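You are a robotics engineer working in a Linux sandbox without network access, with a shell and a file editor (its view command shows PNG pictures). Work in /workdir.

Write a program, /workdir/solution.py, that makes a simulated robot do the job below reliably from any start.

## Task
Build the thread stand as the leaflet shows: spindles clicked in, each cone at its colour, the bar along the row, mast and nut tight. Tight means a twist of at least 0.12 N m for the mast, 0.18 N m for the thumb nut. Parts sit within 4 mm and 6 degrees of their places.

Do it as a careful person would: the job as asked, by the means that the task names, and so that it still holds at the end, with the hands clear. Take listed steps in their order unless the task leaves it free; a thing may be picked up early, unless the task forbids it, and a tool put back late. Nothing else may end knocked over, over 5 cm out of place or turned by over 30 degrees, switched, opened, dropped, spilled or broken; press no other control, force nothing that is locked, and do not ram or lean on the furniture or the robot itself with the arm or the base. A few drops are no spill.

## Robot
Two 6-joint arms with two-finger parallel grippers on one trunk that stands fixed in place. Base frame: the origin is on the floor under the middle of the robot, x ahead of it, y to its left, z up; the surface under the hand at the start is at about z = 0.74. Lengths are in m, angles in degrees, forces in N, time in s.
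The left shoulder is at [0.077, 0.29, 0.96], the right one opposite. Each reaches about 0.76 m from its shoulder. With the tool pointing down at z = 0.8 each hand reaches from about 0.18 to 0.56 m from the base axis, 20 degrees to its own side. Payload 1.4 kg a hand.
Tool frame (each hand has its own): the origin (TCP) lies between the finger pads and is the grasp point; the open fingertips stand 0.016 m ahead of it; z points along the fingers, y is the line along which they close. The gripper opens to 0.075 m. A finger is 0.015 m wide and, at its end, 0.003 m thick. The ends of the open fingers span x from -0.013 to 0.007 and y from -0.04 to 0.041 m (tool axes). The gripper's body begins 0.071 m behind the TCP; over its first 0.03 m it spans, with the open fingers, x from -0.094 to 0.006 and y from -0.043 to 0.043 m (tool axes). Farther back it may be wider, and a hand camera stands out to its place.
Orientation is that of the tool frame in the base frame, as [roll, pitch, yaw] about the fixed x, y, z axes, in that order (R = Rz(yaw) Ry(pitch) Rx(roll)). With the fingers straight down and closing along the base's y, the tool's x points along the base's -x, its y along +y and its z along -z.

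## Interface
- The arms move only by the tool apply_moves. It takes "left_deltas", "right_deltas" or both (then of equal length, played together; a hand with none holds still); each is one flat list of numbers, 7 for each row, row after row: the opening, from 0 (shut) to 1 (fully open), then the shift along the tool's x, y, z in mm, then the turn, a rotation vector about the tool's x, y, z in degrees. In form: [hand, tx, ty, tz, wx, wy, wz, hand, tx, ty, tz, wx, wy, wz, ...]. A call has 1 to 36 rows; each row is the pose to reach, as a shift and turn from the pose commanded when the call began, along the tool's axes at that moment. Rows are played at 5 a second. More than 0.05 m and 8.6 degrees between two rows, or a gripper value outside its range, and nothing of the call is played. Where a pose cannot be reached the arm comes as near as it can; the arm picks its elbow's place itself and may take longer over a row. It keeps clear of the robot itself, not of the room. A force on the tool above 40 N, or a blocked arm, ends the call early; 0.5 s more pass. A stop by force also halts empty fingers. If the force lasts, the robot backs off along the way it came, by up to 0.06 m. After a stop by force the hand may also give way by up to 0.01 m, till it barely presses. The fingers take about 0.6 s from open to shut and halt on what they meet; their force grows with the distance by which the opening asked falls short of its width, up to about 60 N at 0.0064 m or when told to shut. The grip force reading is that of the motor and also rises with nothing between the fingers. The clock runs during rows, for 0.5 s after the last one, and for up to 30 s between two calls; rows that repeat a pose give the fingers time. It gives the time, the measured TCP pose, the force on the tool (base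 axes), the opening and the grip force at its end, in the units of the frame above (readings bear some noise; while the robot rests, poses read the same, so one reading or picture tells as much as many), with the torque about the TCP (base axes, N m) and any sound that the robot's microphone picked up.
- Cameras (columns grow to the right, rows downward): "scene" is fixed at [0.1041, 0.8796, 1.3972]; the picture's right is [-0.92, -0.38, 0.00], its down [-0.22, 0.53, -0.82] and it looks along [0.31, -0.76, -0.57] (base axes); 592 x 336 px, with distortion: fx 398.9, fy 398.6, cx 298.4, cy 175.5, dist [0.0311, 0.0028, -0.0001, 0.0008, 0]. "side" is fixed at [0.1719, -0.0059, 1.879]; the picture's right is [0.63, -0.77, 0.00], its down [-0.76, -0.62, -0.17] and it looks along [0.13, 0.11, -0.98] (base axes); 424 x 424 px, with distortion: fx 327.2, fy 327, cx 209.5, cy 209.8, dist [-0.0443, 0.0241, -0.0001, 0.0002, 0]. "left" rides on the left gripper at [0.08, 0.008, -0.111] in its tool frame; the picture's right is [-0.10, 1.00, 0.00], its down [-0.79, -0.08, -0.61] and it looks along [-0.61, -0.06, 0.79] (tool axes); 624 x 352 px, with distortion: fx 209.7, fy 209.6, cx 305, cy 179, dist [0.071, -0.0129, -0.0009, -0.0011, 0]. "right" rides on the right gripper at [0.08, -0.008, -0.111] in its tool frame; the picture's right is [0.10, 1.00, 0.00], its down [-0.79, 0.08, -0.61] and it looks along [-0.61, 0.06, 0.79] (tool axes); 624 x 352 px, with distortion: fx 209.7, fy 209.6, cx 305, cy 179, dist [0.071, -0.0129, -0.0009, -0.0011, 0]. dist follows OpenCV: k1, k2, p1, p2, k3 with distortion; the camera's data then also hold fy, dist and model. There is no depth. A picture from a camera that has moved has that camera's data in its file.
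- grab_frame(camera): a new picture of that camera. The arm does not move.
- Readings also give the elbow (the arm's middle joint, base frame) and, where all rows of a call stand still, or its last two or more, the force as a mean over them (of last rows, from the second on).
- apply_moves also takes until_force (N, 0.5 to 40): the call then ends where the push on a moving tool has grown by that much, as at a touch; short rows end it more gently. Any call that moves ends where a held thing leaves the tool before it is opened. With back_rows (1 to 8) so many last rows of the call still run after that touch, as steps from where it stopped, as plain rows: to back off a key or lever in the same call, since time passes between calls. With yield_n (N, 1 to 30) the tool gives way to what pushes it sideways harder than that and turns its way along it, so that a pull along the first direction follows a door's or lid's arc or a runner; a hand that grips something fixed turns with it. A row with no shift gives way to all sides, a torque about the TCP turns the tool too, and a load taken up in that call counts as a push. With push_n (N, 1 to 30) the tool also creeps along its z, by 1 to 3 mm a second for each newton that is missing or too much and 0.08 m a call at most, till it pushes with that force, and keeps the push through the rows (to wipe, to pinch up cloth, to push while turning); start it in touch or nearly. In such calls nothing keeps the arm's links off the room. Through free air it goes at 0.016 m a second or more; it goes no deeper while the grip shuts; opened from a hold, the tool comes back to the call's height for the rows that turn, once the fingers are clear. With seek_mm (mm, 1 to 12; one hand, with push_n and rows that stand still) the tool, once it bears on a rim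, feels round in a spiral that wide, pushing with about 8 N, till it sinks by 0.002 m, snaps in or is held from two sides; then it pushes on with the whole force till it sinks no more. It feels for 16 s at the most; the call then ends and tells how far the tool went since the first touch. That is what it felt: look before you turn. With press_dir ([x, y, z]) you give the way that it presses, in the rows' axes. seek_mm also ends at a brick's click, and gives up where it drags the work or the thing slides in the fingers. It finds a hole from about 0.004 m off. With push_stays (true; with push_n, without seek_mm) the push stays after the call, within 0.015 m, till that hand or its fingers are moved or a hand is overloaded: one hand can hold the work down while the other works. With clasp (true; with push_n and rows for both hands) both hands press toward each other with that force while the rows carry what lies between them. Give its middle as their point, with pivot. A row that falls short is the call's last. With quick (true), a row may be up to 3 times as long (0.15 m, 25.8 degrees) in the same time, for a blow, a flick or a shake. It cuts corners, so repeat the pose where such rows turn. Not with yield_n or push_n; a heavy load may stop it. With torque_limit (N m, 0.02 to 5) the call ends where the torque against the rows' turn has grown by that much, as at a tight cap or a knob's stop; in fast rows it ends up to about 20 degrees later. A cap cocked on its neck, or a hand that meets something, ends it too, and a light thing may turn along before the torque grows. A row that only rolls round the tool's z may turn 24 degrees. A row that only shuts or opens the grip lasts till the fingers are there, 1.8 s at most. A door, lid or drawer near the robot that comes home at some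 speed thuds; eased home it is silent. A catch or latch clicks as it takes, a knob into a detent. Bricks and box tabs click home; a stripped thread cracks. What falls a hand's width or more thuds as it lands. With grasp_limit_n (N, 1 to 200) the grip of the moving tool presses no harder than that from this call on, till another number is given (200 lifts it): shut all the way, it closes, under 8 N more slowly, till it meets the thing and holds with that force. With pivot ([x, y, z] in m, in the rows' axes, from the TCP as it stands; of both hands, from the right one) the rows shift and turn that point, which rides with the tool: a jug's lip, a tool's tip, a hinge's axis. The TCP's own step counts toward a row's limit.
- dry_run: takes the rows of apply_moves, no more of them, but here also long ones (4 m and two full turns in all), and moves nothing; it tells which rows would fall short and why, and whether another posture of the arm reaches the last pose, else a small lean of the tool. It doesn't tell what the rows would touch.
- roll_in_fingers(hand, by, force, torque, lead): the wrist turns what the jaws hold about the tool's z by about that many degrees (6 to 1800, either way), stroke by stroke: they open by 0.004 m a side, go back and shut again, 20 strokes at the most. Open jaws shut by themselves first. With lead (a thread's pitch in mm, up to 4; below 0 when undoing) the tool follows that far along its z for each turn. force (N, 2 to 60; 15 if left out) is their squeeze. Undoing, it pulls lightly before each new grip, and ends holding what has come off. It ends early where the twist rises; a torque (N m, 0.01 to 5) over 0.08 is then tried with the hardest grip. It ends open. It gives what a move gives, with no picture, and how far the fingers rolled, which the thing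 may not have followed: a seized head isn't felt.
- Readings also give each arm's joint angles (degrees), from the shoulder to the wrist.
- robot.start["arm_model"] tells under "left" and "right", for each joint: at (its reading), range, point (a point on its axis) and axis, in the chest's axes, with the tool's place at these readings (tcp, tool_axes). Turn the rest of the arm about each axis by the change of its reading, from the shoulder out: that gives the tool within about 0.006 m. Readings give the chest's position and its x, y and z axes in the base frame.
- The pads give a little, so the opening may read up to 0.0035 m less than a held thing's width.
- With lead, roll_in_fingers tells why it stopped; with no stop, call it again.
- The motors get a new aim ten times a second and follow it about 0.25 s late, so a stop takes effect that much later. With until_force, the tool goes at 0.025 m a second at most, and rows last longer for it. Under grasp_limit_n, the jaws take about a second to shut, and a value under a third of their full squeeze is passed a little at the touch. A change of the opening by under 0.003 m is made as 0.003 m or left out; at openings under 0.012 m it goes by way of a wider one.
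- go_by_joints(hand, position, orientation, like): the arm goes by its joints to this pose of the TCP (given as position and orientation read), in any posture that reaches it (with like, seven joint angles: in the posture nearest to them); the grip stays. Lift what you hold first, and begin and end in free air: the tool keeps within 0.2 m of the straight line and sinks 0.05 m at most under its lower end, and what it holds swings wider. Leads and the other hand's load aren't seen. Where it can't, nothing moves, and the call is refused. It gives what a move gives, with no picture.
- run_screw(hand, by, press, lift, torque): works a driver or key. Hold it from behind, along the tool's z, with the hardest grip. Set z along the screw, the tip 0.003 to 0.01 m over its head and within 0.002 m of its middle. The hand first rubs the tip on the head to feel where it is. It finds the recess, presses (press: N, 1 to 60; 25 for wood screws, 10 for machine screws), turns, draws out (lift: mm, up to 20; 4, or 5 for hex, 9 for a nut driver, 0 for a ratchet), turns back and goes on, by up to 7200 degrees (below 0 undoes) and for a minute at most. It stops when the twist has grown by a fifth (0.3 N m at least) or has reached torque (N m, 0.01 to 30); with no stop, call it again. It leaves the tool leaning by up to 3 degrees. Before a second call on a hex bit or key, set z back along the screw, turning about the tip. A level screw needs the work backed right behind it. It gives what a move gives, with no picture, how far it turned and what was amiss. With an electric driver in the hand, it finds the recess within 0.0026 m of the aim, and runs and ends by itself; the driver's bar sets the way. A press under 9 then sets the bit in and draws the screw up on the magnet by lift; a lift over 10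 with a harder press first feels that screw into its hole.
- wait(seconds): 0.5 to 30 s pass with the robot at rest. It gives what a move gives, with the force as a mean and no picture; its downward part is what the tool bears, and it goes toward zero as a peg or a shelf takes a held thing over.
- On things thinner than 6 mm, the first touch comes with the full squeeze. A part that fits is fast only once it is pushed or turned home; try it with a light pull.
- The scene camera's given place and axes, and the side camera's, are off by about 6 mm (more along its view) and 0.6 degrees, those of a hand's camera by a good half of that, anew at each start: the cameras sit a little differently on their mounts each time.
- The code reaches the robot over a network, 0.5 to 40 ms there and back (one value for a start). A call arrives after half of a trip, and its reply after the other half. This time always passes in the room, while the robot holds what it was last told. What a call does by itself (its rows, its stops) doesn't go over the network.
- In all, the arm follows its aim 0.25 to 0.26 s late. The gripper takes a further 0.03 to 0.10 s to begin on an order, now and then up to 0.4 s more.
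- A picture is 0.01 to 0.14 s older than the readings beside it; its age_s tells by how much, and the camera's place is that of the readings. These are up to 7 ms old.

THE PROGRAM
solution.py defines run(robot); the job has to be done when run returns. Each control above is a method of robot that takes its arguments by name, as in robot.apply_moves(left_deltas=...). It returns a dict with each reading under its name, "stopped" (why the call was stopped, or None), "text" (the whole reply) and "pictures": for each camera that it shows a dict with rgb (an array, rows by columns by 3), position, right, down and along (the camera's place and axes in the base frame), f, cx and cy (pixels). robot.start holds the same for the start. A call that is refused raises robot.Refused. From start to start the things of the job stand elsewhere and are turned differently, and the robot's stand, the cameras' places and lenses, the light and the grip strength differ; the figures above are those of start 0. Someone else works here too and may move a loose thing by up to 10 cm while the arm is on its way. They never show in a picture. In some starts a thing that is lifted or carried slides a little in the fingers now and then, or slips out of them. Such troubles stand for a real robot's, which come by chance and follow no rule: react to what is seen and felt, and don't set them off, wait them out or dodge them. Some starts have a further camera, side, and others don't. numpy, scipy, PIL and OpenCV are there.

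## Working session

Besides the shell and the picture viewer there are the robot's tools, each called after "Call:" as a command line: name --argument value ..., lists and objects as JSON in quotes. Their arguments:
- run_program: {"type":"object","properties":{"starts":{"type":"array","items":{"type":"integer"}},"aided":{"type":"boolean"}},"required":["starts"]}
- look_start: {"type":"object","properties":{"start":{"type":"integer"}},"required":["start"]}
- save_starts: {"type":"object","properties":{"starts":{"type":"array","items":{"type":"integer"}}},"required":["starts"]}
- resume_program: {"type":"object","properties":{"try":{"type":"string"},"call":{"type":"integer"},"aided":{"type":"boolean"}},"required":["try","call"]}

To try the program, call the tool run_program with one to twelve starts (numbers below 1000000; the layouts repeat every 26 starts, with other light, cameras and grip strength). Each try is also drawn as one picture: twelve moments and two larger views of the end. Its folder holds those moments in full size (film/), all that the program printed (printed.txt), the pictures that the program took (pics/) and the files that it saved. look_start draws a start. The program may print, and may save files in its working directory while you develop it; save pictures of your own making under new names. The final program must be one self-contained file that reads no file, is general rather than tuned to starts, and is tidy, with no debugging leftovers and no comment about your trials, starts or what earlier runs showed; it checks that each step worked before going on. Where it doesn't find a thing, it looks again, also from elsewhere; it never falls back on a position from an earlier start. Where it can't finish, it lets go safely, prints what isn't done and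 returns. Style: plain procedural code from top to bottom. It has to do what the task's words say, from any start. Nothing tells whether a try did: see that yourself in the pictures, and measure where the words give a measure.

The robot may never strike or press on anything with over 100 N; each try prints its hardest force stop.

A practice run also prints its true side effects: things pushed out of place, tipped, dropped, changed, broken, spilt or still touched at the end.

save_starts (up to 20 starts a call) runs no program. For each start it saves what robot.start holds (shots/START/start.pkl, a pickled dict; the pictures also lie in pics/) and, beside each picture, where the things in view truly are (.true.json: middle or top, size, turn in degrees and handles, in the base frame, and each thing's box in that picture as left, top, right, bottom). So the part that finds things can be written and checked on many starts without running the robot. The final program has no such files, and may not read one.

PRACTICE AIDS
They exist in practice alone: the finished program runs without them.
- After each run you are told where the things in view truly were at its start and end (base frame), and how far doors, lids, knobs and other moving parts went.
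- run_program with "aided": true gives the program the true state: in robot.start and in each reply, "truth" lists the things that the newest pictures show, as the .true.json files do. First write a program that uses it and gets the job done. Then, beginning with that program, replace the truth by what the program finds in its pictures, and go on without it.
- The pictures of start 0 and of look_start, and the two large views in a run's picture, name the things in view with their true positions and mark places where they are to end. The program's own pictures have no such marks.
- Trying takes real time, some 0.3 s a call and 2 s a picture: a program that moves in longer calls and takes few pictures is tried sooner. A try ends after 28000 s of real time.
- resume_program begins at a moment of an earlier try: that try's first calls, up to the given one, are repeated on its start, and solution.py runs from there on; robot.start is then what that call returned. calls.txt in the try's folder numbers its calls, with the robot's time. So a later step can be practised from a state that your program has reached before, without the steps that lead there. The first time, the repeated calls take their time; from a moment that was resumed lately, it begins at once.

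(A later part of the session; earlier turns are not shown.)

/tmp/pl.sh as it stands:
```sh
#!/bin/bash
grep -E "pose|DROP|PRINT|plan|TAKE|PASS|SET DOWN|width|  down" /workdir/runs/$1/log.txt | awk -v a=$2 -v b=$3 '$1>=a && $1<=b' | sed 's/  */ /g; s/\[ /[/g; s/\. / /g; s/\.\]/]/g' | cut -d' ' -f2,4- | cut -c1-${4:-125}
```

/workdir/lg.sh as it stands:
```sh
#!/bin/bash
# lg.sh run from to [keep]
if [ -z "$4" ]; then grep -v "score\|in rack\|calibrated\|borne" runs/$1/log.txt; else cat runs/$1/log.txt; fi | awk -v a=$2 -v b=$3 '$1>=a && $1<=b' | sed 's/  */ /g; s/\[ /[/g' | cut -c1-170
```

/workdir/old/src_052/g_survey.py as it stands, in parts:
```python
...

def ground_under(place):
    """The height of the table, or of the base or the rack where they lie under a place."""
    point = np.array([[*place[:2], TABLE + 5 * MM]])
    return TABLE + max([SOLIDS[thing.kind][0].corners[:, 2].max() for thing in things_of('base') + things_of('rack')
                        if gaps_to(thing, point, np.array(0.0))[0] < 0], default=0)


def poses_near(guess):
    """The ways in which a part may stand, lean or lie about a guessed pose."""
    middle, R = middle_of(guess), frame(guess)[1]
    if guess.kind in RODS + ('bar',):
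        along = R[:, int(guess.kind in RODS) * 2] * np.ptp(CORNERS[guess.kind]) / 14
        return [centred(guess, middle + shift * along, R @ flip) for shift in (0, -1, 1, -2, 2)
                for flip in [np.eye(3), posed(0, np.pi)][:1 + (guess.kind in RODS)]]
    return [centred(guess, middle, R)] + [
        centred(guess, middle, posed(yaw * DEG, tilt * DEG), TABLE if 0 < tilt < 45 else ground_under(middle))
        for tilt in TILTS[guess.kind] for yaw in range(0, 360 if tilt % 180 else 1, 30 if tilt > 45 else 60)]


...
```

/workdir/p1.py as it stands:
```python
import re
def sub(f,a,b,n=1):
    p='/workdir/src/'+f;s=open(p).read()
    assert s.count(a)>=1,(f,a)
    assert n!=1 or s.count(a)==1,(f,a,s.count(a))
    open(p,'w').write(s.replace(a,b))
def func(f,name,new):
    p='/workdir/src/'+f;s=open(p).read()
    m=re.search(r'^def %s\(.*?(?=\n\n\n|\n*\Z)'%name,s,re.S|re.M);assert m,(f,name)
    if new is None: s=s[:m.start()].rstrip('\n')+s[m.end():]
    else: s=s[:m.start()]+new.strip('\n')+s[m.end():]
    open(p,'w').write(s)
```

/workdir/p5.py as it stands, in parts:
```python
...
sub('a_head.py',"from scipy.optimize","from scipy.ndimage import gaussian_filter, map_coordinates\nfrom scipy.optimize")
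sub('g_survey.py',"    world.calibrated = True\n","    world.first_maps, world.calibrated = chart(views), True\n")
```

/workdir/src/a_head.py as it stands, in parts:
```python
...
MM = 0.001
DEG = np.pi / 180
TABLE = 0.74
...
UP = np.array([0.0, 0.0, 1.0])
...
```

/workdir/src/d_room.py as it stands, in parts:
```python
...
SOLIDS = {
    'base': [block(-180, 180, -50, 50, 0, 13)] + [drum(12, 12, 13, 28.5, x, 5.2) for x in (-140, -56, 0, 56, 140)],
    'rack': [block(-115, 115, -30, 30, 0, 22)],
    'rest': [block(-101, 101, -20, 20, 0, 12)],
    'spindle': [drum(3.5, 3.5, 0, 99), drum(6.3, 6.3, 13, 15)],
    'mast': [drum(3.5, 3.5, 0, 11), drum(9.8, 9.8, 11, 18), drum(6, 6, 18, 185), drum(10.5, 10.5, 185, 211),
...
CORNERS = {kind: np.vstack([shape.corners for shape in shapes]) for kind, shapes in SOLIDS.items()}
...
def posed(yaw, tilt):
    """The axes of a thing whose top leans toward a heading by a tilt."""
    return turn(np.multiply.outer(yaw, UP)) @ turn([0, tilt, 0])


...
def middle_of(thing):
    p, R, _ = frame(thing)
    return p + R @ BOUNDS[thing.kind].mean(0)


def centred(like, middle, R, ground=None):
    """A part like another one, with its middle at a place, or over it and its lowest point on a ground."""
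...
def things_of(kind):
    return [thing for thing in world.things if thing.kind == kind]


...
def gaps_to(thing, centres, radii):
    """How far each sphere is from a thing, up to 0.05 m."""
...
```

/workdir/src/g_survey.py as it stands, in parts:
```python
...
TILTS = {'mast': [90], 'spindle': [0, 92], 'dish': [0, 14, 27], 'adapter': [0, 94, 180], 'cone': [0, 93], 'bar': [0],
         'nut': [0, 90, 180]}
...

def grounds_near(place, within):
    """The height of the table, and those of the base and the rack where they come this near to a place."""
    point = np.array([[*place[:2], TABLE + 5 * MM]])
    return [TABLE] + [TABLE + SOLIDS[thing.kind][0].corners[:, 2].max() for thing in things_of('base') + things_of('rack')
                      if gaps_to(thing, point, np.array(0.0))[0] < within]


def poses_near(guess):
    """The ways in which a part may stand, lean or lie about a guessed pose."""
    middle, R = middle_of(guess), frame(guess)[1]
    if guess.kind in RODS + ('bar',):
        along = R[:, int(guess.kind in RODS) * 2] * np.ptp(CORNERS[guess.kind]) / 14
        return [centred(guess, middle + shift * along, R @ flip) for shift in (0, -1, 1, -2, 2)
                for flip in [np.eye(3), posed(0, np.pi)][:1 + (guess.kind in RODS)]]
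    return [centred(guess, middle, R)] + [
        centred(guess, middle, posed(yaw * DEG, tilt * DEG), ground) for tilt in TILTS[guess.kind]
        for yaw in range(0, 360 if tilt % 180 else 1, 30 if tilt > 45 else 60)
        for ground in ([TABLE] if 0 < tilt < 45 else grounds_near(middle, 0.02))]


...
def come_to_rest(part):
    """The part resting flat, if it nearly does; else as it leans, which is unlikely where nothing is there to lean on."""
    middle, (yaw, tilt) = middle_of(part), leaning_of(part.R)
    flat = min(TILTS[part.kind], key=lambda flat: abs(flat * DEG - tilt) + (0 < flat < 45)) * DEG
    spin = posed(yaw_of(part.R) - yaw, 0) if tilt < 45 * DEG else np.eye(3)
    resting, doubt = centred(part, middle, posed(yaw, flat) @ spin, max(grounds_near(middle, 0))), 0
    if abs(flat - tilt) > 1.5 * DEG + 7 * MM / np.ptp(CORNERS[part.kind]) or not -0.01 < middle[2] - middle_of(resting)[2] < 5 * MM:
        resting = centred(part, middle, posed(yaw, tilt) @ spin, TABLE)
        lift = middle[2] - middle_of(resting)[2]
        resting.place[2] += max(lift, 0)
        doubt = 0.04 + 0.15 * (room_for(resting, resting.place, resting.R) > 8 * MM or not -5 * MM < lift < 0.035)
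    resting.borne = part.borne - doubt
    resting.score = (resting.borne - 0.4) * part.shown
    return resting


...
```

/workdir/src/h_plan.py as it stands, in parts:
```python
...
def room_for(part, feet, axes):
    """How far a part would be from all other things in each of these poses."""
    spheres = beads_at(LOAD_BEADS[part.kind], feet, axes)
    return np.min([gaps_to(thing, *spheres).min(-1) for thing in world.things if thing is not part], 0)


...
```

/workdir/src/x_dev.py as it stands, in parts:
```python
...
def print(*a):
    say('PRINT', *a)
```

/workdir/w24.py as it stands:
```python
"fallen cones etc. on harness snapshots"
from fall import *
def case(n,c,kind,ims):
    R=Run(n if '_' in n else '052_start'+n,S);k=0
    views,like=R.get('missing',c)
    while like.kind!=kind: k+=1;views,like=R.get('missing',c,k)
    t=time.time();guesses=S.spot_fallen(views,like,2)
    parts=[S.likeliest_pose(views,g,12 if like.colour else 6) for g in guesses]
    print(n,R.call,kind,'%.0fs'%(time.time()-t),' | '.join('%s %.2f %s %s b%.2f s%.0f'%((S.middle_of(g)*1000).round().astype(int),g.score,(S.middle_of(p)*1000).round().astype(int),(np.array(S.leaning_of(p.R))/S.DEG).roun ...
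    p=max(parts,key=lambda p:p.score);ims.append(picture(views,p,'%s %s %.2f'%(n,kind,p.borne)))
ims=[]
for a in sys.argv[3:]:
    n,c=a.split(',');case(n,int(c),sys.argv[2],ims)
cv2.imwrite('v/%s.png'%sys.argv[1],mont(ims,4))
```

```bash
cd /workdir; export OMP_NUM_THREADS=1 OPENBLAS_NUM_THREADS=1; cat > /tmp/e.py <<'E'
from p1 import *
func('g_survey.py','grounds_near','''def ground_under(place):
    """The height of the table, or of the base or the rack where they lie under a place."""
    point = np.array([[*place[:2], TABLE + 5 * MM]])
    return TABLE + max([SOLIDS[thing.kind][0].corners[:, 2].max() for thing in things_of('base') + things_of('rack')
                        if gaps_to(thing, point, np.array(0.0))[0] < 0], default=0)
''')
sub('g_survey.py',"max(grounds_near(middle, 0))","ground_under(middle)")
sub('g_survey.py',"""    return [centred(guess, middle, R)] + [
        centred(guess, middle, posed(yaw * DEG, tilt * DEG), ground) for tilt in TILTS[guess.kind]
        for yaw in range(0, 360 if tilt % 180 else 1, 30 if tilt > 45 else 60)
        for ground in ([TABLE] if 0 < tilt < 45 else grounds_near(middle, 0.02))]""",
"""    poses = [centred(guess, middle, posed(yaw * DEG, tilt * DEG), TABLE + lift * MM) for tilt in TILTS[guess.kind]
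             for yaw in range(0, 360 if tilt % 180 else 1, 30 if tilt > 45 else 60) for lift in ([0] if 0 < tilt < 45 else [0, 12, 23])]
    return [centred(guess, middle, R)] + [
        part for part in poses if lift_of(part) < MM or room_for(part, part.place - lift_of(part) * UP, part.R) < 0.01]""")
sub('g_survey.py',"def poses_near(guess):",'''def lift_of(part):
    """How far a loose part's lowest point is above the table."""
    return part.place[2] + (CORNERS[part.kind] @ part.R[2]).min() - TABLE


def poses_near(guess):''')
sub('g_survey.py',"""        resting = centred(part, middle, posed(yaw, tilt) @ spin, TABLE)
        lift = middle[2] - middle_of(resting)[2]
        resting.place[2] += max(lift, 0)
""","""        resting, lift = centred(part, middle, posed(yaw, tilt) @ spin), lift_of(part)
        resting.place[2] -= min(lift, 0)
""")
sub('g_survey.py',"not -5 * MM < lift < 0.035","not -5 * MM < lift < 0.045")
E
PYTHONPATH=. python3 /tmp/e.py; python3 w24.py a cone 16,640 16,700 16,770 > /tmp/a.txt & python3 w24.py b cone 19,770 20,630 > /tmp/b.txt; wait; cat /tmp/a.txt /tmp/b.txt | sed 's/  */ /g;s/\[ /[/g'; /tmp/pl.sh 052_start20 619 700 120 | head -14
```

```text
16 697 cone 22s [296 129 801] 0.73 [292 130 786] [-161 88] b0.50 s14 | [249 192 758] 0.25 [246 195 768] [-2 93] b0.16 s-21
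16 767 cone 23s [296 121 801] 0.70 [296 117 785] [-163 87] b0.61 s29 | [235 51 753] 0.31 [227 55 768] [-64 93] b0.12 s-20
16 810 cone 20s [303 112 799] 0.68 [297 116 785] [-163 87] b0.68 s23 | [243 172 758] 0.29 [250 172 783] [-3 93] b0.16 s-29
19 830 cone 16s [509 311 785] 0.65 [513 311 768] [-83 93] b0.75 s38 | [550 341 743] 0.28 [531 345 768] [-173 93] b0.18 s-22
619 DROP cone row 11 27 [418.76 258.95 837.59]
621 PRINT setback: dev drop
670 pose cone [450 311 796] 0.90 -> [450 310 796] [0 0] borne 0.87 71(0,0) 71(0,0) 71(0,0) 71(0,0) 71(0,0)
670 plan cone [449.96 310.42 740 ] 0.14 cost 0.3
670 TAKE cone purple left tilt 0 at 75 pitch 30 lean 0 draw 0 yaw 2Traceback (most recent call last):
  File "/workdir/w24.py", line 13, in <module>
    n,c=a.split(',');case(n,int(c),sys.argv[2],ims)
                     ~~~~^^^^^^^^^^^^^^^^^^^^^^^^^^
  File "/workdir/w24.py", line 5, in case
    views,like=R.get('missing',c)
               ~~~~~^^^^^^^^^^^^^
  File "/workdir/rp.py", line 21, in get
    c=[e for e in s.log if e[0]==tag and e[1]>=call];e=c[k]
                                                       ~^^^
IndexError: list index out of range
```

```bash
cd /workdir; export OMP_NUM_THREADS=1; ./lg.sh 052_start24 170 315 1 | grep "pose\|TAKE\|held\|PASS\|PRINT\|borne mast\|JUMP" | cut -d' ' -f2,4- | cut -c1-190
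```

```text
170 PRINT setback: stopped in row 14 (left hand): the held thing left the tool; the commanded pose is now the measured one
218 pose mast [318. 55. 744.] 0.20 -> [298. 98. 750.] [-65. 90.] borne 0.47 6(-65,90) 5(-68,90) 3(-66,90) 3(-66,90) 3(-69,90)
218 pose mast [275. -27. 806.] 0.14 -> [273. -19. 801.] [84. 114.] borne 0.16 -40(84,114) -43(-97,66) -43(-96,66) -43(-97,66) -44(-98,65)
218 pose mast [419. -86. 768.] 0.09 -> [412. -120. 773.] [-97. 89.] borne 0.18 -41(-97,89) -41(-96,85) -41(83,94) -43(-97,87) -44(-96,88)
229 pose mast [298. 98. 750.] 5.82 -> [308. 70. 750.] [-65. 90.] borne 0.46 7(-65,90) 5(-65,90) 4(-65,90) 3(-65,90) 3(-65,90)
229 TAKE mast None left tilt 89 at 95 pitch 30 lean -0 draw -0 yaw -65
232 borne mast 0.43
237 borne mast 0.38
239 borne mast 0.29
244 borne mast 0.15
244 borne mast 0.17
244 held 0.0112 [1.35 0.17 -0.06] [0.85 -0.92 0.03]
244 PASS mast cost 2.5 pitch 35 at 190 yaw 75 [31.77 -2.8 132.81 -37.98 53.68 -47.94]
246 borne mast 0.20
246 borne mast 0.21
246 held 0.0112 [1.05 0.37 2.03] [1.36 -1.89 0.09]
249 borne mast 0.30
249 PRINT setback: the mast is not where it was
290 pose cone [340. 269. 796.] 0.74 -> [340. 269. 796.] [0. 0.] borne 0.76 30(0,0) 29(0,0) 29(0,0) 29(0,0) 29(0,0)
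290 PASS mast cost 5.1 pitch 35 at 190 yaw 45 [38.96 28.77 78.93 30.86 64.69 -49.65]
293 borne mast 0.28
293 borne mast 0.32
293 held 0.0109 [5.47 0.71 0.73] [2.29 2.08 0.1 ]
295 borne mast 0.36
298 borne mast 0.40
301 borne mast 0.57
304 borne mast 0.38
306 borne mast 0.54
313 borne mast 0.58
313 borne mast 0.59
313 held 0.0172 [1.06 -0.34 0.39] [-0.71 -0.13 -0.02]
```

```bash
cd /workdir; cat > /tmp/sl2.py <<'E'
import glob,re,collections,numpy as np
st=collections.defaultdict(list)
for f in sorted(glob.glob('runs/04[3-8]_start*/log.txt')+glob.glob('runs/052*/log.txt')):
    kind=None;z=None
    for l in open(f):
        w=l.split()
        if len(w)>3 and w[2]=='TAKE':
            if z is not None: st[kind].append(z)
            kind=w[3];z=0.0
        m=re.search(r'(?:hold|held \S+) \[([^\]]*)\]',l)
        if m and kind and z is not None:
            v=float(m.group(1).split()[2]);z=min(z,v)
for k,v in st.items():
    v=np.array(v);print(k,len(v),np.sort(v)[:12].round(0))
E
python3 /tmp/sl2.py
```

```text
mast 42 [-1. -1. -1. -1. -1. -1. -1. -0. -0. -0. -0. -0.]
spindle 116 [-16.  -2.  -2.  -1.  -1.  -1.  -1.  -0.  -0.  -0.  -0.  -0.]
dish 104 [-1. -1. -1. -1. -1. -1. -1. -1. -0. -0. -0. -0.]
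adapter 95 [-2. -2. -2. -2. -2. -2. -1. -1. -1. -1. -1. -1.]
cone 85 [-4. -3. -1. -1. -1. -0. -0. -0. -0. -0. -0. -0.]
bar 20 [-0. -0. -0. -0. -0. -0. -0. -0. -0. -0. -0. -0.]
nut 6 [-0. -0.  0.  0.  0.  0.]
```

```bash
cd /workdir; ls; wc -l src/*.py; ls runs | tail -5
```

```text
an1.py
an2.py
an3.py
basefit.py
brief.sh
build.py
cal2.py
calfit.py
cam.py
carve.py
col1.py
crop.py
e1.py
e10.py
e11.py
e12.py
e13.py
e14.py
e15.py
e2.py
e3.py
e4.py
e5.py
e6.py
e7.py
e8.py
e9.py
e_1.py
e_2.py
e_3.py
e_4.py
e_5.py
e_tmp.py
fake.py
fall.py
fing.pkl
fing.py
hull0.npy
hull1.npy
kin.py
lay.py
lg.sh
lib0.py
lib1.py
lint.py
m_drop.py
m_fall.py
m_tmp.py
meas.py
mk.py
models.pkl
mon.sh
mont.py
off.py
old
p1.py
p2.py
p3.py
p4.py
p5.py
pics
plan.py
play.py
plot.py
rp.py
runs
shots
show.py
solution.py
src
start0
stiff.py
t1.py
t10.py
t11.py
t2.py
t3.py
t4.py
t5.py
t5a.txt
t6.py
t7.py
t8.py
t9.py
t_s.py
t_survey.py
u1.py
u10.py
u11.py
u12.py
u13.py
u14.py
u15.py
u16.py
u17.py
u18.py
u19.py
u2.py
u20.py
u21.py
u22.py
u23.py
u3.py
u4.py
u5.py
u6.py
u7.py
u8.py
u9.py
v
w1.py
w10.py
w11.py
w12.py
w13.py
w14.py
w15.py
w16.py
w17.py
w18.py
w19.py
w2.py
w20.py
w21.py
w22.py
w23.py
w24.py
w2_043_start16.pkl
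w2_043_start19.pkl
w2a.txt
w2b.txt
w3.py
w4.py
w5.py
w6.py
w7.py
w8.py
w9.py
    32 src/a_head.py
   142 src/b_kin.py
   138 src/c_motion.py
   300 src/d_room.py
   266 src/e_sight.py
   290 src/f_find.py
   299 src/g_survey.py
   353 src/h_plan.py
   604 src/i_steps.py
   138 src/j_run.py
    55 src/x_dev.py
  2617 total
052_start20
052_start21
052_start22
052_start23
052_start24
```

```bash
cd /workdir; cat src/a_head.py src/b_kin.py src/c_motion.py
```

```text
"""Builds the thread stand: mast, spindles, dishes, adapters, cones, guide bar and thumb nut.

The hand cameras survey the table and calibrate both arms on the base plate. Each part is then
found by its outline, gripped, measured in the fingers, steered to its seat by sight and checked.
Lengths are in m and angles in rad, except in the tables of shapes, which are in mm.
"""
from functools import lru_cache, reduce
from types import SimpleNamespace

import cv2
import numpy as np
from scipy.ndimage import gaussian_filter, map_coordinates
from scipy.optimize import linear_sum_assignment
from scipy.sparse.csgraph import dijkstra
from scipy.spatial import ConvexHull, cKDTree
from scipy.spatial.transform import Rotation

MM = 0.001
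DEG = np.pi / 180
TABLE = 0.74
WIDEST = 0.075
UP = np.array([0.0, 0.0, 1.0])

world = SimpleNamespace()


class Setback(Exception):
    """A step did not go as planned, and things may not be where they were."""


class Miss(Setback):
    """A part did not go onto its seat; it is still in the fingers."""


# ---------------------------------------------------------------- kinematics

JOINTS = [0, 1, 3, 4, 5, 6]
FLEX = np.array([0, 0.11, 0.11, 0.55, 0.8, 0]) * DEG
LINK_MASS = [1.2, 1.0, 0.4, 0.4, 0.7]


def unit(v):
    return v / (np.linalg.norm(v, axis=-1, keepdims=True) + 1e-12)


def apply(R, v):
    return np.einsum('...ij,...j->...i', R, v)


def above(rises):
    return np.multiply.outer(rises, UP)


def turn(vector):
    return Rotation.from_rotvec(vector).as_matrix()


def turn_between(R, target):
    return Rotation.from_matrix(target @ np.swapaxes(R, -1, -2)).as_rotvec()


def facing(yaw, pitch):
    """Tool axes with the jaws level, heading along yaw, the fingers raised from straight down by pitch."""
    yaw, pitch = np.broadcast_arrays(yaw, pitch)
    cy, sy, cp, sp = np.cos(yaw), np.sin(yaw), np.cos(pitch), np.sin(pitch)
    return np.stack([np.stack([-cy * cp, -sy * cp, -sp], -1), np.stack([-sy, cy, 0 * cy], -1),
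                     np.stack([cy * sp, sy * sp, -cp], -1)], -1)


def chain(arm, q):
    """Tool place and axes, and each joint's axis and point, for one or many sets of joint angles."""
    q = np.asarray(q)
    R = np.broadcast_to(np.eye(3), q.shape[:-1] + (3, 3))
    t = np.zeros(q.shape[:-1] + (3,))
    sine, versine = np.sin(q - arm.at)[..., None, None], 1 - np.cos(q - arm.at)[..., None, None]
    axes, points = [], []
    for j in range(6):
        axes.append(R @ arm.axis[j])
        points.append(R @ arm.point[j] + t)
        R = R @ (np.eye(3) + sine[..., j, :, :] * arm.skew[j] + versine[..., j, :, :] * arm.skew2[j])
        t = points[j] - R @ arm.point[j]
    return R @ arm.tcp + t, R @ arm.tool, np.stack(axes, -2), np.stack(points, -2)


def jacobian(place, axes, points):
    return np.swapaxes(np.concatenate([np.cross(axes, place[..., None, :] - points), axes], -1), -1, -2)


def sag(arm, q):
    """How far the joints bend beyond their readings under the arm's own weight."""
    p, R, axes, points = chain(arm, q)
    middles = [(points[..., 1, :] + points[..., 2, :]) / 2, (points[..., 2, :] + points[..., 3, :]) / 2,
               points[..., 4, :], points[..., 5, :], p + R @ [-0.04, 0, -0.1]]
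    torque = np.zeros(np.shape(q))
    for k, (middle, mass) in enumerate(zip(middles, LINK_MASS)):
        lever = np.cross(middle[..., None, :] - points, -9.81 * mass * UP)
        torque[..., :k + 2] += (axes * lever).sum(-1)[..., :k + 2]
    return FLEX * torque


def tool_pose(arm, q=None):
    """Where the tool truly is at these joint readings, by the calibrated model."""
    q = arm.q if q is None else q
    p, R, _, _ = chain(arm, q + arm.zero + sag(arm, q))
    return p + arm.shift, R


def solve(arm, place, R, seed=None):
    """Joint readings that truly put the tool at one or many poses, and which of them are within reach."""
    shape = np.broadcast_shapes(np.shape(place)[:-1], np.shape(R)[:-2])
    place = np.broadcast_to(place - arm.shift, shape + (3,)).reshape(-1, 3)
    R = np.broadcast_to(R, shape + (3, 3)).reshape(-1, 3, 3)
    if seed is None:
        wrist = place - 0.15 * R[:, :, 2] - arm.point[0]
        seed = np.tile(np.array([0, 30, 85, 45, 90, 0]) * DEG, (len(place), 1))
        seed[:, 0] = np.arctan2(wrist[:, 1], wrist[:, 0]) * np.sign(arm.axis[0, 2])
    else:
        seed = np.broadcast_to(seed + arm.zero, shape + (6,)).reshape(-1, 6)
    q = seed.copy()
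    weight = np.array([1, 1, 1, 0.2, 0.2, 0.2])
    miss = np.ones(len(q))
    busy = np.arange(len(q))
    for _ in range(22):
        p, axes_now, axes, points = chain(arm, q[busy])
        error = np.concatenate([place[busy] - p, turn_between(axes_now, R[busy])], -1) * weight
        miss[busy] = np.linalg.norm(error, axis=1)
        going = miss[busy] > 2e-5
        if not going.any():
            break
        J = (jacobian(p, axes, points) * weight[:, None])[going]
        Jt = np.swapaxes(J, 1, 2)
        step = np.linalg.solve(Jt @ J + 5e-5 * np.eye(6), Jt @ error[going][..., None])[..., 0]
        busy = busy[going]
        q[busy] += step * np.minimum(1, 0.5 / np.abs(step).max(1, keepdims=True))
        q[busy] = np.clip(q[busy], arm.low - 0.1, arm.high + 0.1)
    q = q - arm.zero
    q = q - sag(arm, q - sag(arm, q))
    ok = (miss < 2e-4) & (q > arm.low).all(1) & (q < arm.high).all(1)
    return q.reshape(shape + (6,)), ok.reshape(shape)


def make_arm(name):
    start = world.robot.start
    model = start['arm_model'][name]
    chest = np.array(start['chest position'])
    axis = unit(np.array(model['axis'], float)[JOINTS])
    skew = np.array([np.cross(np.eye(3), a) for a in axis])
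    limits = np.array(model['range'])[JOINTS] * DEG
    left, _, right = np.linalg.svd(np.array(model['tool_axes']).T)
    arm = SimpleNamespace(
        name=name, at=np.array(model['at'])[JOINTS] * DEG, axis=axis, skew=skew, skew2=skew @ skew,
        point=np.array(model['point'])[JOINTS] + chest, tcp=np.array(model['tcp']) + chest, tool=left @ right,
        low=limits[:, 0] + 5 * DEG, high=limits[:, 1] - 5 * DEG, zero=np.zeros(6), shift=np.zeros(3),
        lag=np.zeros((2, 6)), knack=np.zeros((2, 6)), opening=WIDEST, due=0.0, load=None, stance=None)
    arm.high[2] = min(arm.high[2], 170 * DEG)
    take_readings(arm, start)
    arm.aim = arm.q.copy()
    return arm


def take_readings(arm, reply):
    """Keeps the arm's readings; the joint angles are sharpened with the finer reading of the pose."""
    read = np.array(reply[arm.name + '_joint angles'])[JOINTS] * DEG
    R_read = Rotation.from_euler('xyz', reply[arm.name + '_orientation'], degrees=True).as_matrix()
    p, R, axes, points = chain(arm, read)
    J = jacobian(p, axes, points)
    weight = np.array([10, 10, 10, 1, 1, 1.0])
    error = np.r_[reply[arm.name + '_position'] - p, turn_between(R, R_read)]
    arm.q = read + np.linalg.lstsq(np.vstack([J * weight[:, None], np.eye(6)]),
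                                   np.r_[error * weight, np.zeros(6)], rcond=None)[0]
    arm.wrench = np.r_[reply[arm.name + '_wrist_force'], reply[arm.name + '_moment']]
    arm.width = reply[arm.name + '_width']
    if arm.stance is None or np.abs(arm.q - arm.stance.q).max() > 0.03 * DEG or arm.width != arm.stance.width:
        arm.stance = SimpleNamespace(arm=arm, q=arm.q, width=arm.width, play=np.zeros(6))


# ---------------------------------------------------------------- motion

FRICTION = np.array([0.55, 0.45, 1.12, 1.45, 1.05, 0.95]) * DEG
FRICTION_PER_SAG = np.array([0, 1.23, 0, 0, 0, 0])
BIAS = np.array([0, -0.2, -0.17, 0, 0, 0]) * DEG
STIFFNESS = np.array([80, 80, 80, 18, 18, 18.0])


def note(reply):
    for arm in world.arms:
        take_readings(arm, reply)
    world.heard += [sound for sound in ('snap', 'click') if sound in reply['text'].partition('heard')[2]]
    world.clock = reply['clock']  # DEV
    dev_reply(reply)  # DEV


def resync(arm):
    """Makes the commanded pose the measured one."""
    p, R, _, _ = chain(arm, arm.q)
    aim = arm.q.copy()
    try:
        note(world.robot.go_by_joints(
            hand=arm.name, position=p.tolist(), like=np.insert(aim / DEG, 2, 0).tolist(),
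            orientation=Rotation.from_matrix(R).as_euler('xyz', degrees=True).tolist()))
        arm.aim = aim
    except world.robot.Refused as refusal:
        print(f'the {arm.name} arm keeps its aim: {refusal}')


def play(arm, commands, **limits):
    """Sends joint commands as rows of tool moves, with the fingers at arm.opening."""
    commands = np.vstack([arm.aim, commands])
    p, R, _, _ = chain(arm, commands)
    counts = np.maximum(np.linalg.norm(np.diff(p, axis=0), axis=1) / 0.046,
                        np.linalg.norm(turn_between(R[:-1], R[1:]), axis=1) / (8.2 * DEG)).astype(int) + 1
    commands = np.vstack([np.linspace(a, b, n + 1)[1:] for a, b, n in zip(commands, commands[1:], counts)])
    for part in np.array_split(commands, (len(commands) + 35) // 36):
        p0, R0, _, _ = chain(arm, arm.aim)
        p, R, _, _ = chain(arm, part)
        rows = np.c_[np.full(len(part), np.clip(arm.opening / WIDEST, 0, 1)), (p - p0) @ R0 / MM,
                     Rotation.from_matrix(R0.T @ R).as_rotvec(degrees=True)]
        reply = world.robot.apply_moves(**{arm.name + '_deltas': rows.ravel().tolist()}, **limits)
        note(reply)
        arm.aim = part[-1]
        if reply['stopped'] or 'out of reach' in reply['text']:
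            arm.aim = arm.q.copy() if reply['stopped'] else arm.aim
            resync(arm)
            raise Setback(reply['stopped'] or f'the {arm.name} arm fell short')


def leads(arm, q):
    """How far the command has to be from each joint to move it down, and to move it up."""
    friction = FRICTION + FRICTION_PER_SAG * np.abs(sag(arm, q))
    return BIAS - friction + arm.lag[0], BIAS + friction + arm.lag[1]


def at_ease(arm, q):
    """The command under which the arm rests at q without pressing on anything."""
    return q + np.mean(leads(arm, q), axis=0)


def yield_under(arm, q, force):
    """How far the joints' springs have to be wound for the tool to exert this force."""
    p, _, axes, points = chain(arm, q)
    return force @ jacobian(p, axes, points)[..., :3, :] / STIFFNESS


def glide(arm, path, force=np.zeros(3), free=True, hold=2):
    """Follows a joint path with the command leading by each joint's friction, which free moves keep learning."""
    path = np.atleast_2d(path)
    steps = np.diff(np.vstack([arm.q, path]), axis=0)
    moving = np.abs(steps).sum(0) > 0.05 * DEG
    down, up = leads(arm, path)
    wound = yield_under(arm, path, force)
    commands = path + wound + np.where(moving, np.where(steps > 0, up, down), (down + up) / 2)
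    play(arm, [commands[0] - steps[0], *commands] + [commands[-1]] * hold + [at_ease(arm, path[-1]) + wound[-1]])
    if free:
        joints = np.flatnonzero(moving)
        arm.lag[(steps[-1, joints] > 0).astype(int), joints] += 0.3 * (path[-1] - arm.q)[joints]
        arm.lag = np.clip(arm.lag, -0.8 * DEG, 0.8 * DEG)


def follow(arm, place, R, **how):
    """Takes the tool through a row of nearby poses."""
    path, ok = solve(arm, place, R, arm.q)
    if not ok.all():
        raise Setback(f'the way is beyond the reach of the {arm.name} arm')
    glide(arm, path, **how)


def slide(arm, place, R, step=6 * MM, **how):
    """Moves the tool along a straight line."""
    p0, R0 = tool_pose(arm)
    swing = turn_between(R0, R)
    count = int(max(np.linalg.norm(place - p0), 0.1 * np.linalg.norm(swing)) / step) + 1
    share = np.linspace(0, 1, count + 1)[1:, None]
    follow(arm, p0 + (place - p0) * share, turn(swing * share) @ R0, **how)


def settle_at(arm, place, R, tolerance=1.2 * MM, step=6 * MM):
    """Slides to a pose in free air, and again while the readings are off."""
    for _ in range(4):
        slide(arm, place, R, step)
        if np.linalg.norm(tool_pose(arm)[0] - place) < tolerance:
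            break


def nudge(arm, change):
    """Moves single joints by a little while friction holds the others, and learns how much lead that takes."""
    goal, sense = arm.q + change, np.sign(change)
    ways = (change > 0).astype(int), np.arange(6)
    down, up = leads(arm, arm.q)
    resting = at_ease(arm, goal)
    play(arm, [resting + sense * ((up - down) / 2 + arm.knack[ways])] * 4 + [resting])
    short = sense * (goal - arm.q)
    stuck = short > 0.7 * np.abs(change)
    arm.knack[ways] += np.clip(0.4 * short, np.where(stuck, 0.07, -0.15) * DEG, 0.15 * DEG)
    arm.knack = np.clip(arm.knack, -0.8 * DEG, 0.8 * DEG)


def set_fingers(arm, opening, force=200):
    arm.opening = opening
    play(arm, [at_ease(arm, arm.q)] * (4 if force == 200 else 8), grasp_limit_n=force)


def move_through(arm, postures):
    """Goes from posture to posture, easing in and out of each."""
    path = []
    for a, b in zip([arm.q] + postures, postures):
        p, R, _, _ = chain(arm, np.linspace(a, b, 9))
        count = int(max(np.linalg.norm(np.diff(p, axis=0), axis=1).sum() / 0.028,
                        np.linalg.norm(turn_between(R[:-1], R[1:]), axis=1).sum() / (5 * DEG),
                        np.abs(b - a).max() / (5 * DEG))) + 2
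        share = np.linspace(0, 1, count + 1)[1:, None]
        path.append(a + (b - a) * (share - 0.08 * np.sin(2 * np.pi * share)))
    glide(arm, np.vstack(path))
```

```bash
cd /workdir; cat src/d_room.py
```

```text
# ---------------------------------------------------------------- the things and the room they take

SEATS = np.array([[-140, 5.2, 0], [-56, 5.2, 0], [56, 5.2, 0], [140, 5.2, 0]]) * MM
MIDDLE = np.array([0, 5.2, 0]) * MM
COLOURS = ['yellow', 'orange', 'teal', 'purple']


def solid(corners):
    corners = np.array(corners, float) * MM
    planes = np.unique(ConvexHull(corners).equations.round(7), axis=0)
    return SimpleNamespace(planes=planes, corners=corners)


def drum(r0, r1, z0, z1, x=0, y=0):
    return solid([(x + r * np.cos(a), y + r * np.sin(a), z)
                  for r, z in ((r0, z0), (r1, z1)) for a in np.arange(12) * 30 * DEG])


def block(x0, x1, y0, y1, z0, z1):
    return solid([(x, y, z) for x in (x0, x1) for y in (y0, y1) for z in (z0, z1)])


def finger(side, levels):
    return solid([(x, side * y, z) for z, back, thickness in levels for x in (6, back) for y in (0, thickness)])


def beads(a, b, radius, count):
    return np.c_[np.linspace(a, b, count), np.full(count, radius)] * MM


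SOLIDS = {
    'base': [block(-180, 180, -50, 50, 0, 13)] + [drum(12, 12, 13, 28.5, x, 5.2) for x in (-140, -56, 0, 56, 140)],
    'rack': [block(-115, 115, -30, 30, 0, 22)],
    'rest': [block(-101, 101, -20, 20, 0, 12)],
    'spindle': [drum(3.5, 3.5, 0, 99), drum(6.3, 6.3, 13, 15)],
    'mast': [drum(3.5, 3.5, 0, 11), drum(9.8, 9.8, 11, 18), drum(6, 6, 18, 185), drum(10.5, 10.5, 185, 211),
             drum(3, 3, 211, 230)],
    'dish': [drum(33, 33, 0, 4), drum(10, 10, 4, 15)],
    'adapter': [drum(18, 15, 0, 42)],
    'cone': [drum(30.5, 25, 8, 103), drum(18, 14.3, 0, 113)],
    'bar': [block(-158, 158, -9, 9, 0, 8)],
    'nut': [drum(7, 7, 0, 5), drum(12.2, 12.2, 5, 16)],
    'leaflet': [solid([(x, y, z) for x in (-220, 220) for y, z in ((0, 0), (110, 280), (300, 280), (300, 0))])],
    'zone': [block(0, 600, -900, 900, 0, 250), block(-250, 0, -900, 900, 0, 125)],
    'trunk': [block(-100, 150, -430, 430, 54, 114), block(-100, 150, -170, 170, 0, 54), block(-90, 30, -40, 40, 0, 1200),
              drum(42, 48, 114, 320, 62, 300), drum(42, 48, 114, 320, 62, -300)],
    'ledge': [block(-100, 162, -430, 430, 54, 114)],
    'palm': [block(-96, 7, -43, 43, -86, -56), drum(29, 29, -240, -86, -44), block(-44, 106, -16, 16, -140, -112)],
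    **{name: [finger(side, [(16, -6, 3), (-20, -41, 15)]), finger(side, [(-20, -41, 15), (-58, -96, 29)])]
       for name, side in (('finger+', 1), ('finger-', -1))}}
CORNERS = {kind: np.vstack([shape.corners for shape in shapes]) for kind, shapes in SOLIDS.items()}
BOUNDS = {kind: np.array([corners.min(0), corners.max(0)]) for kind, corners in CORNERS.items()}
LOAD_BEADS = {
    'spindle': beads((0, 0, 6), (0, 0, 95), 7, 9),
    'mast': beads((0, 0, 9), (0, 0, 222), 10, 15),
    'dish': np.vstack([beads((x, -y, 4), (x, y, 4), 9, 4) for x, y in ((-22, 13), (-8, 24), (8, 24), (22, 13))]),
    'adapter': beads((0, 0, 12), (0, 0, 30), 20, 2),
    'cone': beads((0, 0, 22), (0, 0, 88), 33, 4),
    'bar': beads((-152, 0, 4), (152, 0, 4), 11, 21),
    'nut': beads((0, 0, 9), (0, 0, 9), 13, 1)}
FINGER_BEADS = np.vstack([beads((6 - r, r, z), (back + r, r, z), r, count) for z, back, r, count in (
    (14, -7, 2, 3), (9, -12, 2.5, 3), (2, -18, 3.5, 3), (-6, -26, 5, 3), (-15, -36, 6.5, 3), (-25, -48, 9, 3),
    (-36, -63, 12, 3), (-50, -88, 14.5, 4))])
HAND_BEADS = np.vstack([beads((-81, y, -71), (-8, y, -71), 16, 5) for y in (-28, 0, 28)] + [
    beads((-83, -25, -96), (-83, 25, -96), 16, 3), beads((-44, 0, -105), (-44, 0, -200), 33, 5),
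    beads((0, 0, -124), (70, 0, -124), 13, 5), beads((90, 0, -124), (90, 0, -124), 22, 1)])
# What the controller keeps off the robot's body: the fully open hand with a margin.
GUARD_BEADS = np.vstack([beads(a, b, 15, count) * [1, side, 1, 1] for side in (1, -1) for a, b, count in (
    ((5, 40, 14), (5, 45, -11), 3), ((5, 45, -11), (5, 62, -57), 4), ((-8, 40, 14), (-92, 62, -57), 9),
    ((5, 62, -57), (-92, 62, -57), 6), ((5, 62, -70), (-92, 62, -70), 6))] + [beads((0, 0, -124), (87, 0, -124), 31, 5)])


def make_thing(kind, place, R=np.eye(3), parent=None, colour=None):
    """A thing has its pose in its parent's axes: those of the room, of another thing or of an arm's tool."""
    return SimpleNamespace(kind=kind, colour=colour, parent=parent, place=np.array(place, float), R=R,
                           pivot=np.zeros(3), slack=np.zeros(6), bias=np.zeros(1),
                           seat=None, spot=None, origin=None, tries=0, dips=0, entered=False, fast=False, home=False)


def lever(point, axes):
    """The twists of shifts along these axes and of turns about them through a point."""
    return np.block([[axes, np.cross(point, axes.T).T], [np.zeros((3, 3)), axes]])


def frame(thing, stances=None):
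    """A thing's place and axes in the room, and for each adjustable vector the twists by which it moves the thing."""
    if thing is None:
        return np.zeros(3), np.eye(3), []
    if hasattr(thing, 'stance'):
        stance = stances[thing.name] if stances else thing.stance
        p, R, axes, points = chain(thing, stance.q + stance.play + thing.zero + sag(thing, stance.q))
        joints = np.vstack([np.cross(points + thing.shift, axes).T, axes.T])
        return p + thing.shift, R, [(stance.play, joints), (thing.zero, joints), (thing.shift, np.eye(6, 3))]
    p, R, levers = frame(thing.parent, stances)
    pivot = p + R @ (thing.place + thing.R @ thing.pivot)
    R = R @ thing.R
    turned = R @ turn(thing.slack[3:])
    return pivot + R @ thing.slack[:3] - turned @ thing.pivot, turned, levers + [(thing.slack, lever(pivot, R))]


def place_of(thing):
    return frame(thing)[0]


def yaw_of(R):
    return np.arctan2(R[1, 0] - R[0, 1], R[0, 0] + R[1, 1])


def posed(yaw, tilt):
    """The axes of a thing whose top leans toward a heading by a tilt."""
    return turn(np.multiply.outer(yaw, UP)) @ turn([0, tilt, 0])


def leaning_of(R):
    """The heading toward which a thing's top leans, and its tilt."""
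    return np.arctan2(R[1, 2], R[0, 2]), np.arccos(np.clip(R[2, 2], -1, 1))


def has_toppled(thing):
    return thing.parent is None and thing.R[2, 2] < 0.7


def lies(thing):
    return has_toppled(thing) and thing.R[2, 2] > -0.7


def middle_of(thing):
    p, R, _ = frame(thing)
    return p + R @ BOUNDS[thing.kind].mean(0)


def centred(like, middle, R, ground=None):
    """A part like another one, with its middle at a place, or over it and its lowest point on a ground."""
    part = make_thing(like.kind, middle - R @ BOUNDS[like.kind].mean(0), R, colour=like.colour)
    part.pivot = BOUNDS[like.kind].mean(0)
    if ground:
        part.place[2] = ground - (CORNERS[like.kind] @ R[2]).min()
    return part


def put(thing, place, R, parent=None):
    """Sets a thing's pose, given in the room's axes, and what carries it from now on."""
    p0, R0, _ = frame(parent)
    thing.parent, thing.place, thing.R = parent, R0.T @ (place - p0), R0.T @ R
    thing.slack[:] = 0


def things_of(kind):
    return [thing for thing in world.things if thing.kind == kind]


def forget(thing):
    world.things = [other for other in world.things if other is not thing]


def other_arm(arm):
    return world.arms[arm is world.arms[0]]


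def hand_beads(width):
    jaw = FINGER_BEADS + [0, width / 2, 0, 0]
    return np.vstack([jaw, jaw * [1, -1, 1, 1], HAND_BEADS])


def beads_at(own, places, axes):
    return places[..., None, :] + own[:, :3] @ np.swapaxes(axes, -1, -2), own[:, 3]


def arm_beads(arm, q, width, load=None):
    """Spheres that cover the hand, its load and the arm, the upper arm last: centres (n, m, 3) and radii (m)."""
    p, R, _, points = chain(arm, q + arm.zero + sag(arm, q))
    p, points = p + arm.shift, points + arm.shift
    local = [hand_beads(width)]
    if load is not None:
        (p_load, R_load, _), (p_tool, R_tool, _) = frame(load), frame(arm)
        own = LOAD_BEADS[load.kind]
        local.append(np.c_[(own[:, :3] @ R_load.T + p_load - p_tool) @ R_tool, own[:, 3]])
    local = np.vstack(local)
    centres, radii = [p[:, None] + local[:, :3] @ np.swapaxes(R, 1, 2)], [local[:, 3]]
    wrist = p + R @ [-0.044, 0, -0.166]
    for a, b, radius, count in ((wrist, wrist + 1.6 * (points[:, 4] - wrist), 0.036, 3),
                                (points[:, 4], points[:, 3], 0.042, 3), (points[:, 3], points[:, 2], 0.045, 7),
                                (points[:, 2], points[:, 1], 0.045, 6)):
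        centres.append(np.linspace(a, b, count, axis=1))
        radii.append(np.full(count, radius))
    return np.concatenate(centres, 1), np.concatenate(radii)


def gaps_to(thing, centres, radii):
    """How far each sphere is from a thing, up to 0.05 m."""
    p, R, _ = frame(thing)
    gaps = np.full(centres.shape[:-1], 0.05)
    radii = np.broadcast_to(radii, gaps.shape)
    solids, (low, high) = SOLIDS[thing.kind], BOUNDS[thing.kind]
    middle, half = p + R @ (low + high) / 2, np.abs(R) @ (high - low) / 2 + 0.04
    near = np.abs(centres[..., 2] - middle[2]) < half[2] + radii
    near[near] = (np.abs(centres[near] - middle) < half + radii[near][:, None]).all(1)
    local = (centres[near] - p) @ R
    gaps[near] = np.min([(local @ s.planes[:, :3].T + s.planes[:, 3]).max(1) for s in solids], 0) - radii[near]
    return gaps


def clearance(arm, q, width, load=None, ignore=(), mind_other=True):
    """The smallest gap between the arm and anything else, for each of these postures."""
    centres, radii = arm_beads(arm, q, width, load)
    upper = centres[:, -6:]
    gaps = np.full(centres.shape[:2], 0.05)
    if mind_other:
        other = other_arm(arm)
        theirs, their_radii = arm_beads(other, other.q[None], other.width, other.load)
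        distance, index = cKDTree(theirs[0]).query(centres, distance_upper_bound=0.17)
        gaps = np.minimum(gaps, distance - np.append(their_radii, 0)[index] - radii - 0.025)
    gaps, centres, radii = np.minimum(gaps[:, :-6], gaps[:, -6:].min(1, keepdims=True)), centres[:, :-6], radii[:-6]
    gaps = np.minimum(gaps, centres[..., 2] - radii - TABLE + 10 * MM * (radii < 4 * MM))
    gaps = np.min([gaps, gaps_to(world.trunk, centres, radii + 4 * MM), gaps_to(world.ledge, centres, radii)], 0)
    for thing in world.things:
        if thing is not arm.load and not any(thing is skipped for skipped in ignore):
            gaps = np.minimum(gaps, gaps_to(thing, centres, radii))
    camera = centres[:, 2 * len(FINGER_BEADS) + len(HAND_BEADS) - 1, None]
    p, R, _, _ = chain(arm, q)
    guarded = gaps_to(world.trunk, *beads_at(GUARD_BEADS, p, R))
    return np.min([gaps.min(1), guarded.min(1), np.linalg.norm(upper - camera, axis=2).min(1) - 0.08], 0)


def gaps_between(centres, radii, others, other_radii):
    """The smallest gap between two sets of spheres, for each pair of their poses."""
    squares = (centres ** 2).sum(-1)[..., None] + (others ** 2).sum(-1)[..., None, :] - 2 * centres @ np.swapaxes(others, -1, -2)
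    return (np.sqrt(squares.clip(0)) - radii[:, None] - other_radii).min((-1, -2))


def bearing(arm, place):
    """The heading from the arm's foot to a place."""
    return np.arctan2(place[..., 1] - arm.point[0, 1], place[..., 0] - arm.point[0, 0])


def wrist_is_safe(q):
    return np.abs(q[..., 4] - 90 * DEG) < 70 * DEG


def find_route(arm, goal, width, margin):
    """A chain of postures to the goal that keeps a margin, checked lazily on a random roadmap; failures favour short legs."""
    ends = np.array([arm.q, goal])
    p, R = tool_pose(arm, ends)
    draw = world.random.uniform
    count = 160
    heading = draw(bearing(arm, p).min() - 0.4, bearing(arm, p).max() + 0.4, count)
    spots = arm.point[0] + np.c_[np.cos(heading), np.sin(heading), np.zeros(count)] * draw(0.22, 0.58, (count, 1))
    spots[:, 2] = draw(0.9, 1.17, count)
    axes = facing(heading + draw(-0.9, 0.9, count), draw(0.1, 1.0, count))
    side = np.arange(count // 2) % 2
    scatter = draw(0, 1, (len(side), 1))
    spots[:len(side)] = p[side] + scatter * draw(-0.09, 0.09, (len(side), 3)) + above(draw(0.02, 0.25, len(side)))
    axes[:len(side)] = turn(scatter * draw(-0.3, 0.3, (len(side), 3))) @ R[side]
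    nodes, ok = solve(arm, spots, axes)
    nodes = nodes[ok & wrist_is_safe(nodes)]
    nodes = np.vstack([ends, nodes[clearance(arm, nodes, width, arm.load) > margin]])
    lengths = np.linalg.norm((nodes[:, None] - nodes) * [0.5, 0.5, 0.35, 0.22, 0.22, 0.15], axis=2)
    end_gaps = clearance(arm, ends, width, arm.load)
    proven, blocked = np.zeros((2, *lengths.shape), bool)
    for failures in range(250):
        costs = lengths + 0.08 + failures * lengths ** 3 * ~proven
        total, before = dijkstra(costs * ~blocked, indices=0, return_predecessors=True)
        if not np.isfinite(total[1]):
            break
        route = [1]
        while route[0] != 0:
            route.insert(0, before[route[0]])
        for a, b in zip(route, route[1:]):
            if not proven[a, b]:
                path = np.linspace(nodes[a], nodes[b], int(lengths[a, b] / 0.008) + 3)
                away = np.linalg.norm(tool_pose(arm, path)[0][:, None] - p, axis=2)
                needed = np.minimum(margin, (end_gaps - 2 * MM + 0.15 * away).min(1))
                if (clearance(arm, path, width, arm.load) < needed).any():
                    blocked[a, b] = blocked[b, a] = True
                    break
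                proven[a, b] = proven[b, a] = True
        else:
            return list(nodes[route[1:]])
    return None


def travel(arm, goal, opening=None):
    """Goes to a posture round everything that is known."""
    arm.opening = arm.opening if opening is None else opening
    for margin in (0.028, 0.02, 0.015, 0.011, 0.008, 0.008):
        route = find_route(arm, goal, max(arm.width, arm.opening), margin)
        if route:
            return move_through(arm, route)
    raise Setback(f'the {arm.name} arm finds no free way')


def park(arm):
    """Takes the arm up and out to its own side."""
    side = np.sign(arm.point[0, 1])
    goal, _ = solve(arm, np.array([0.2, 0.58 * side, 1.09]), facing(60 * DEG * side, 25 * DEG))
    if np.abs(goal - arm.q).max() > 5 * DEG:
        travel(arm, goal)
        resync(arm)
```

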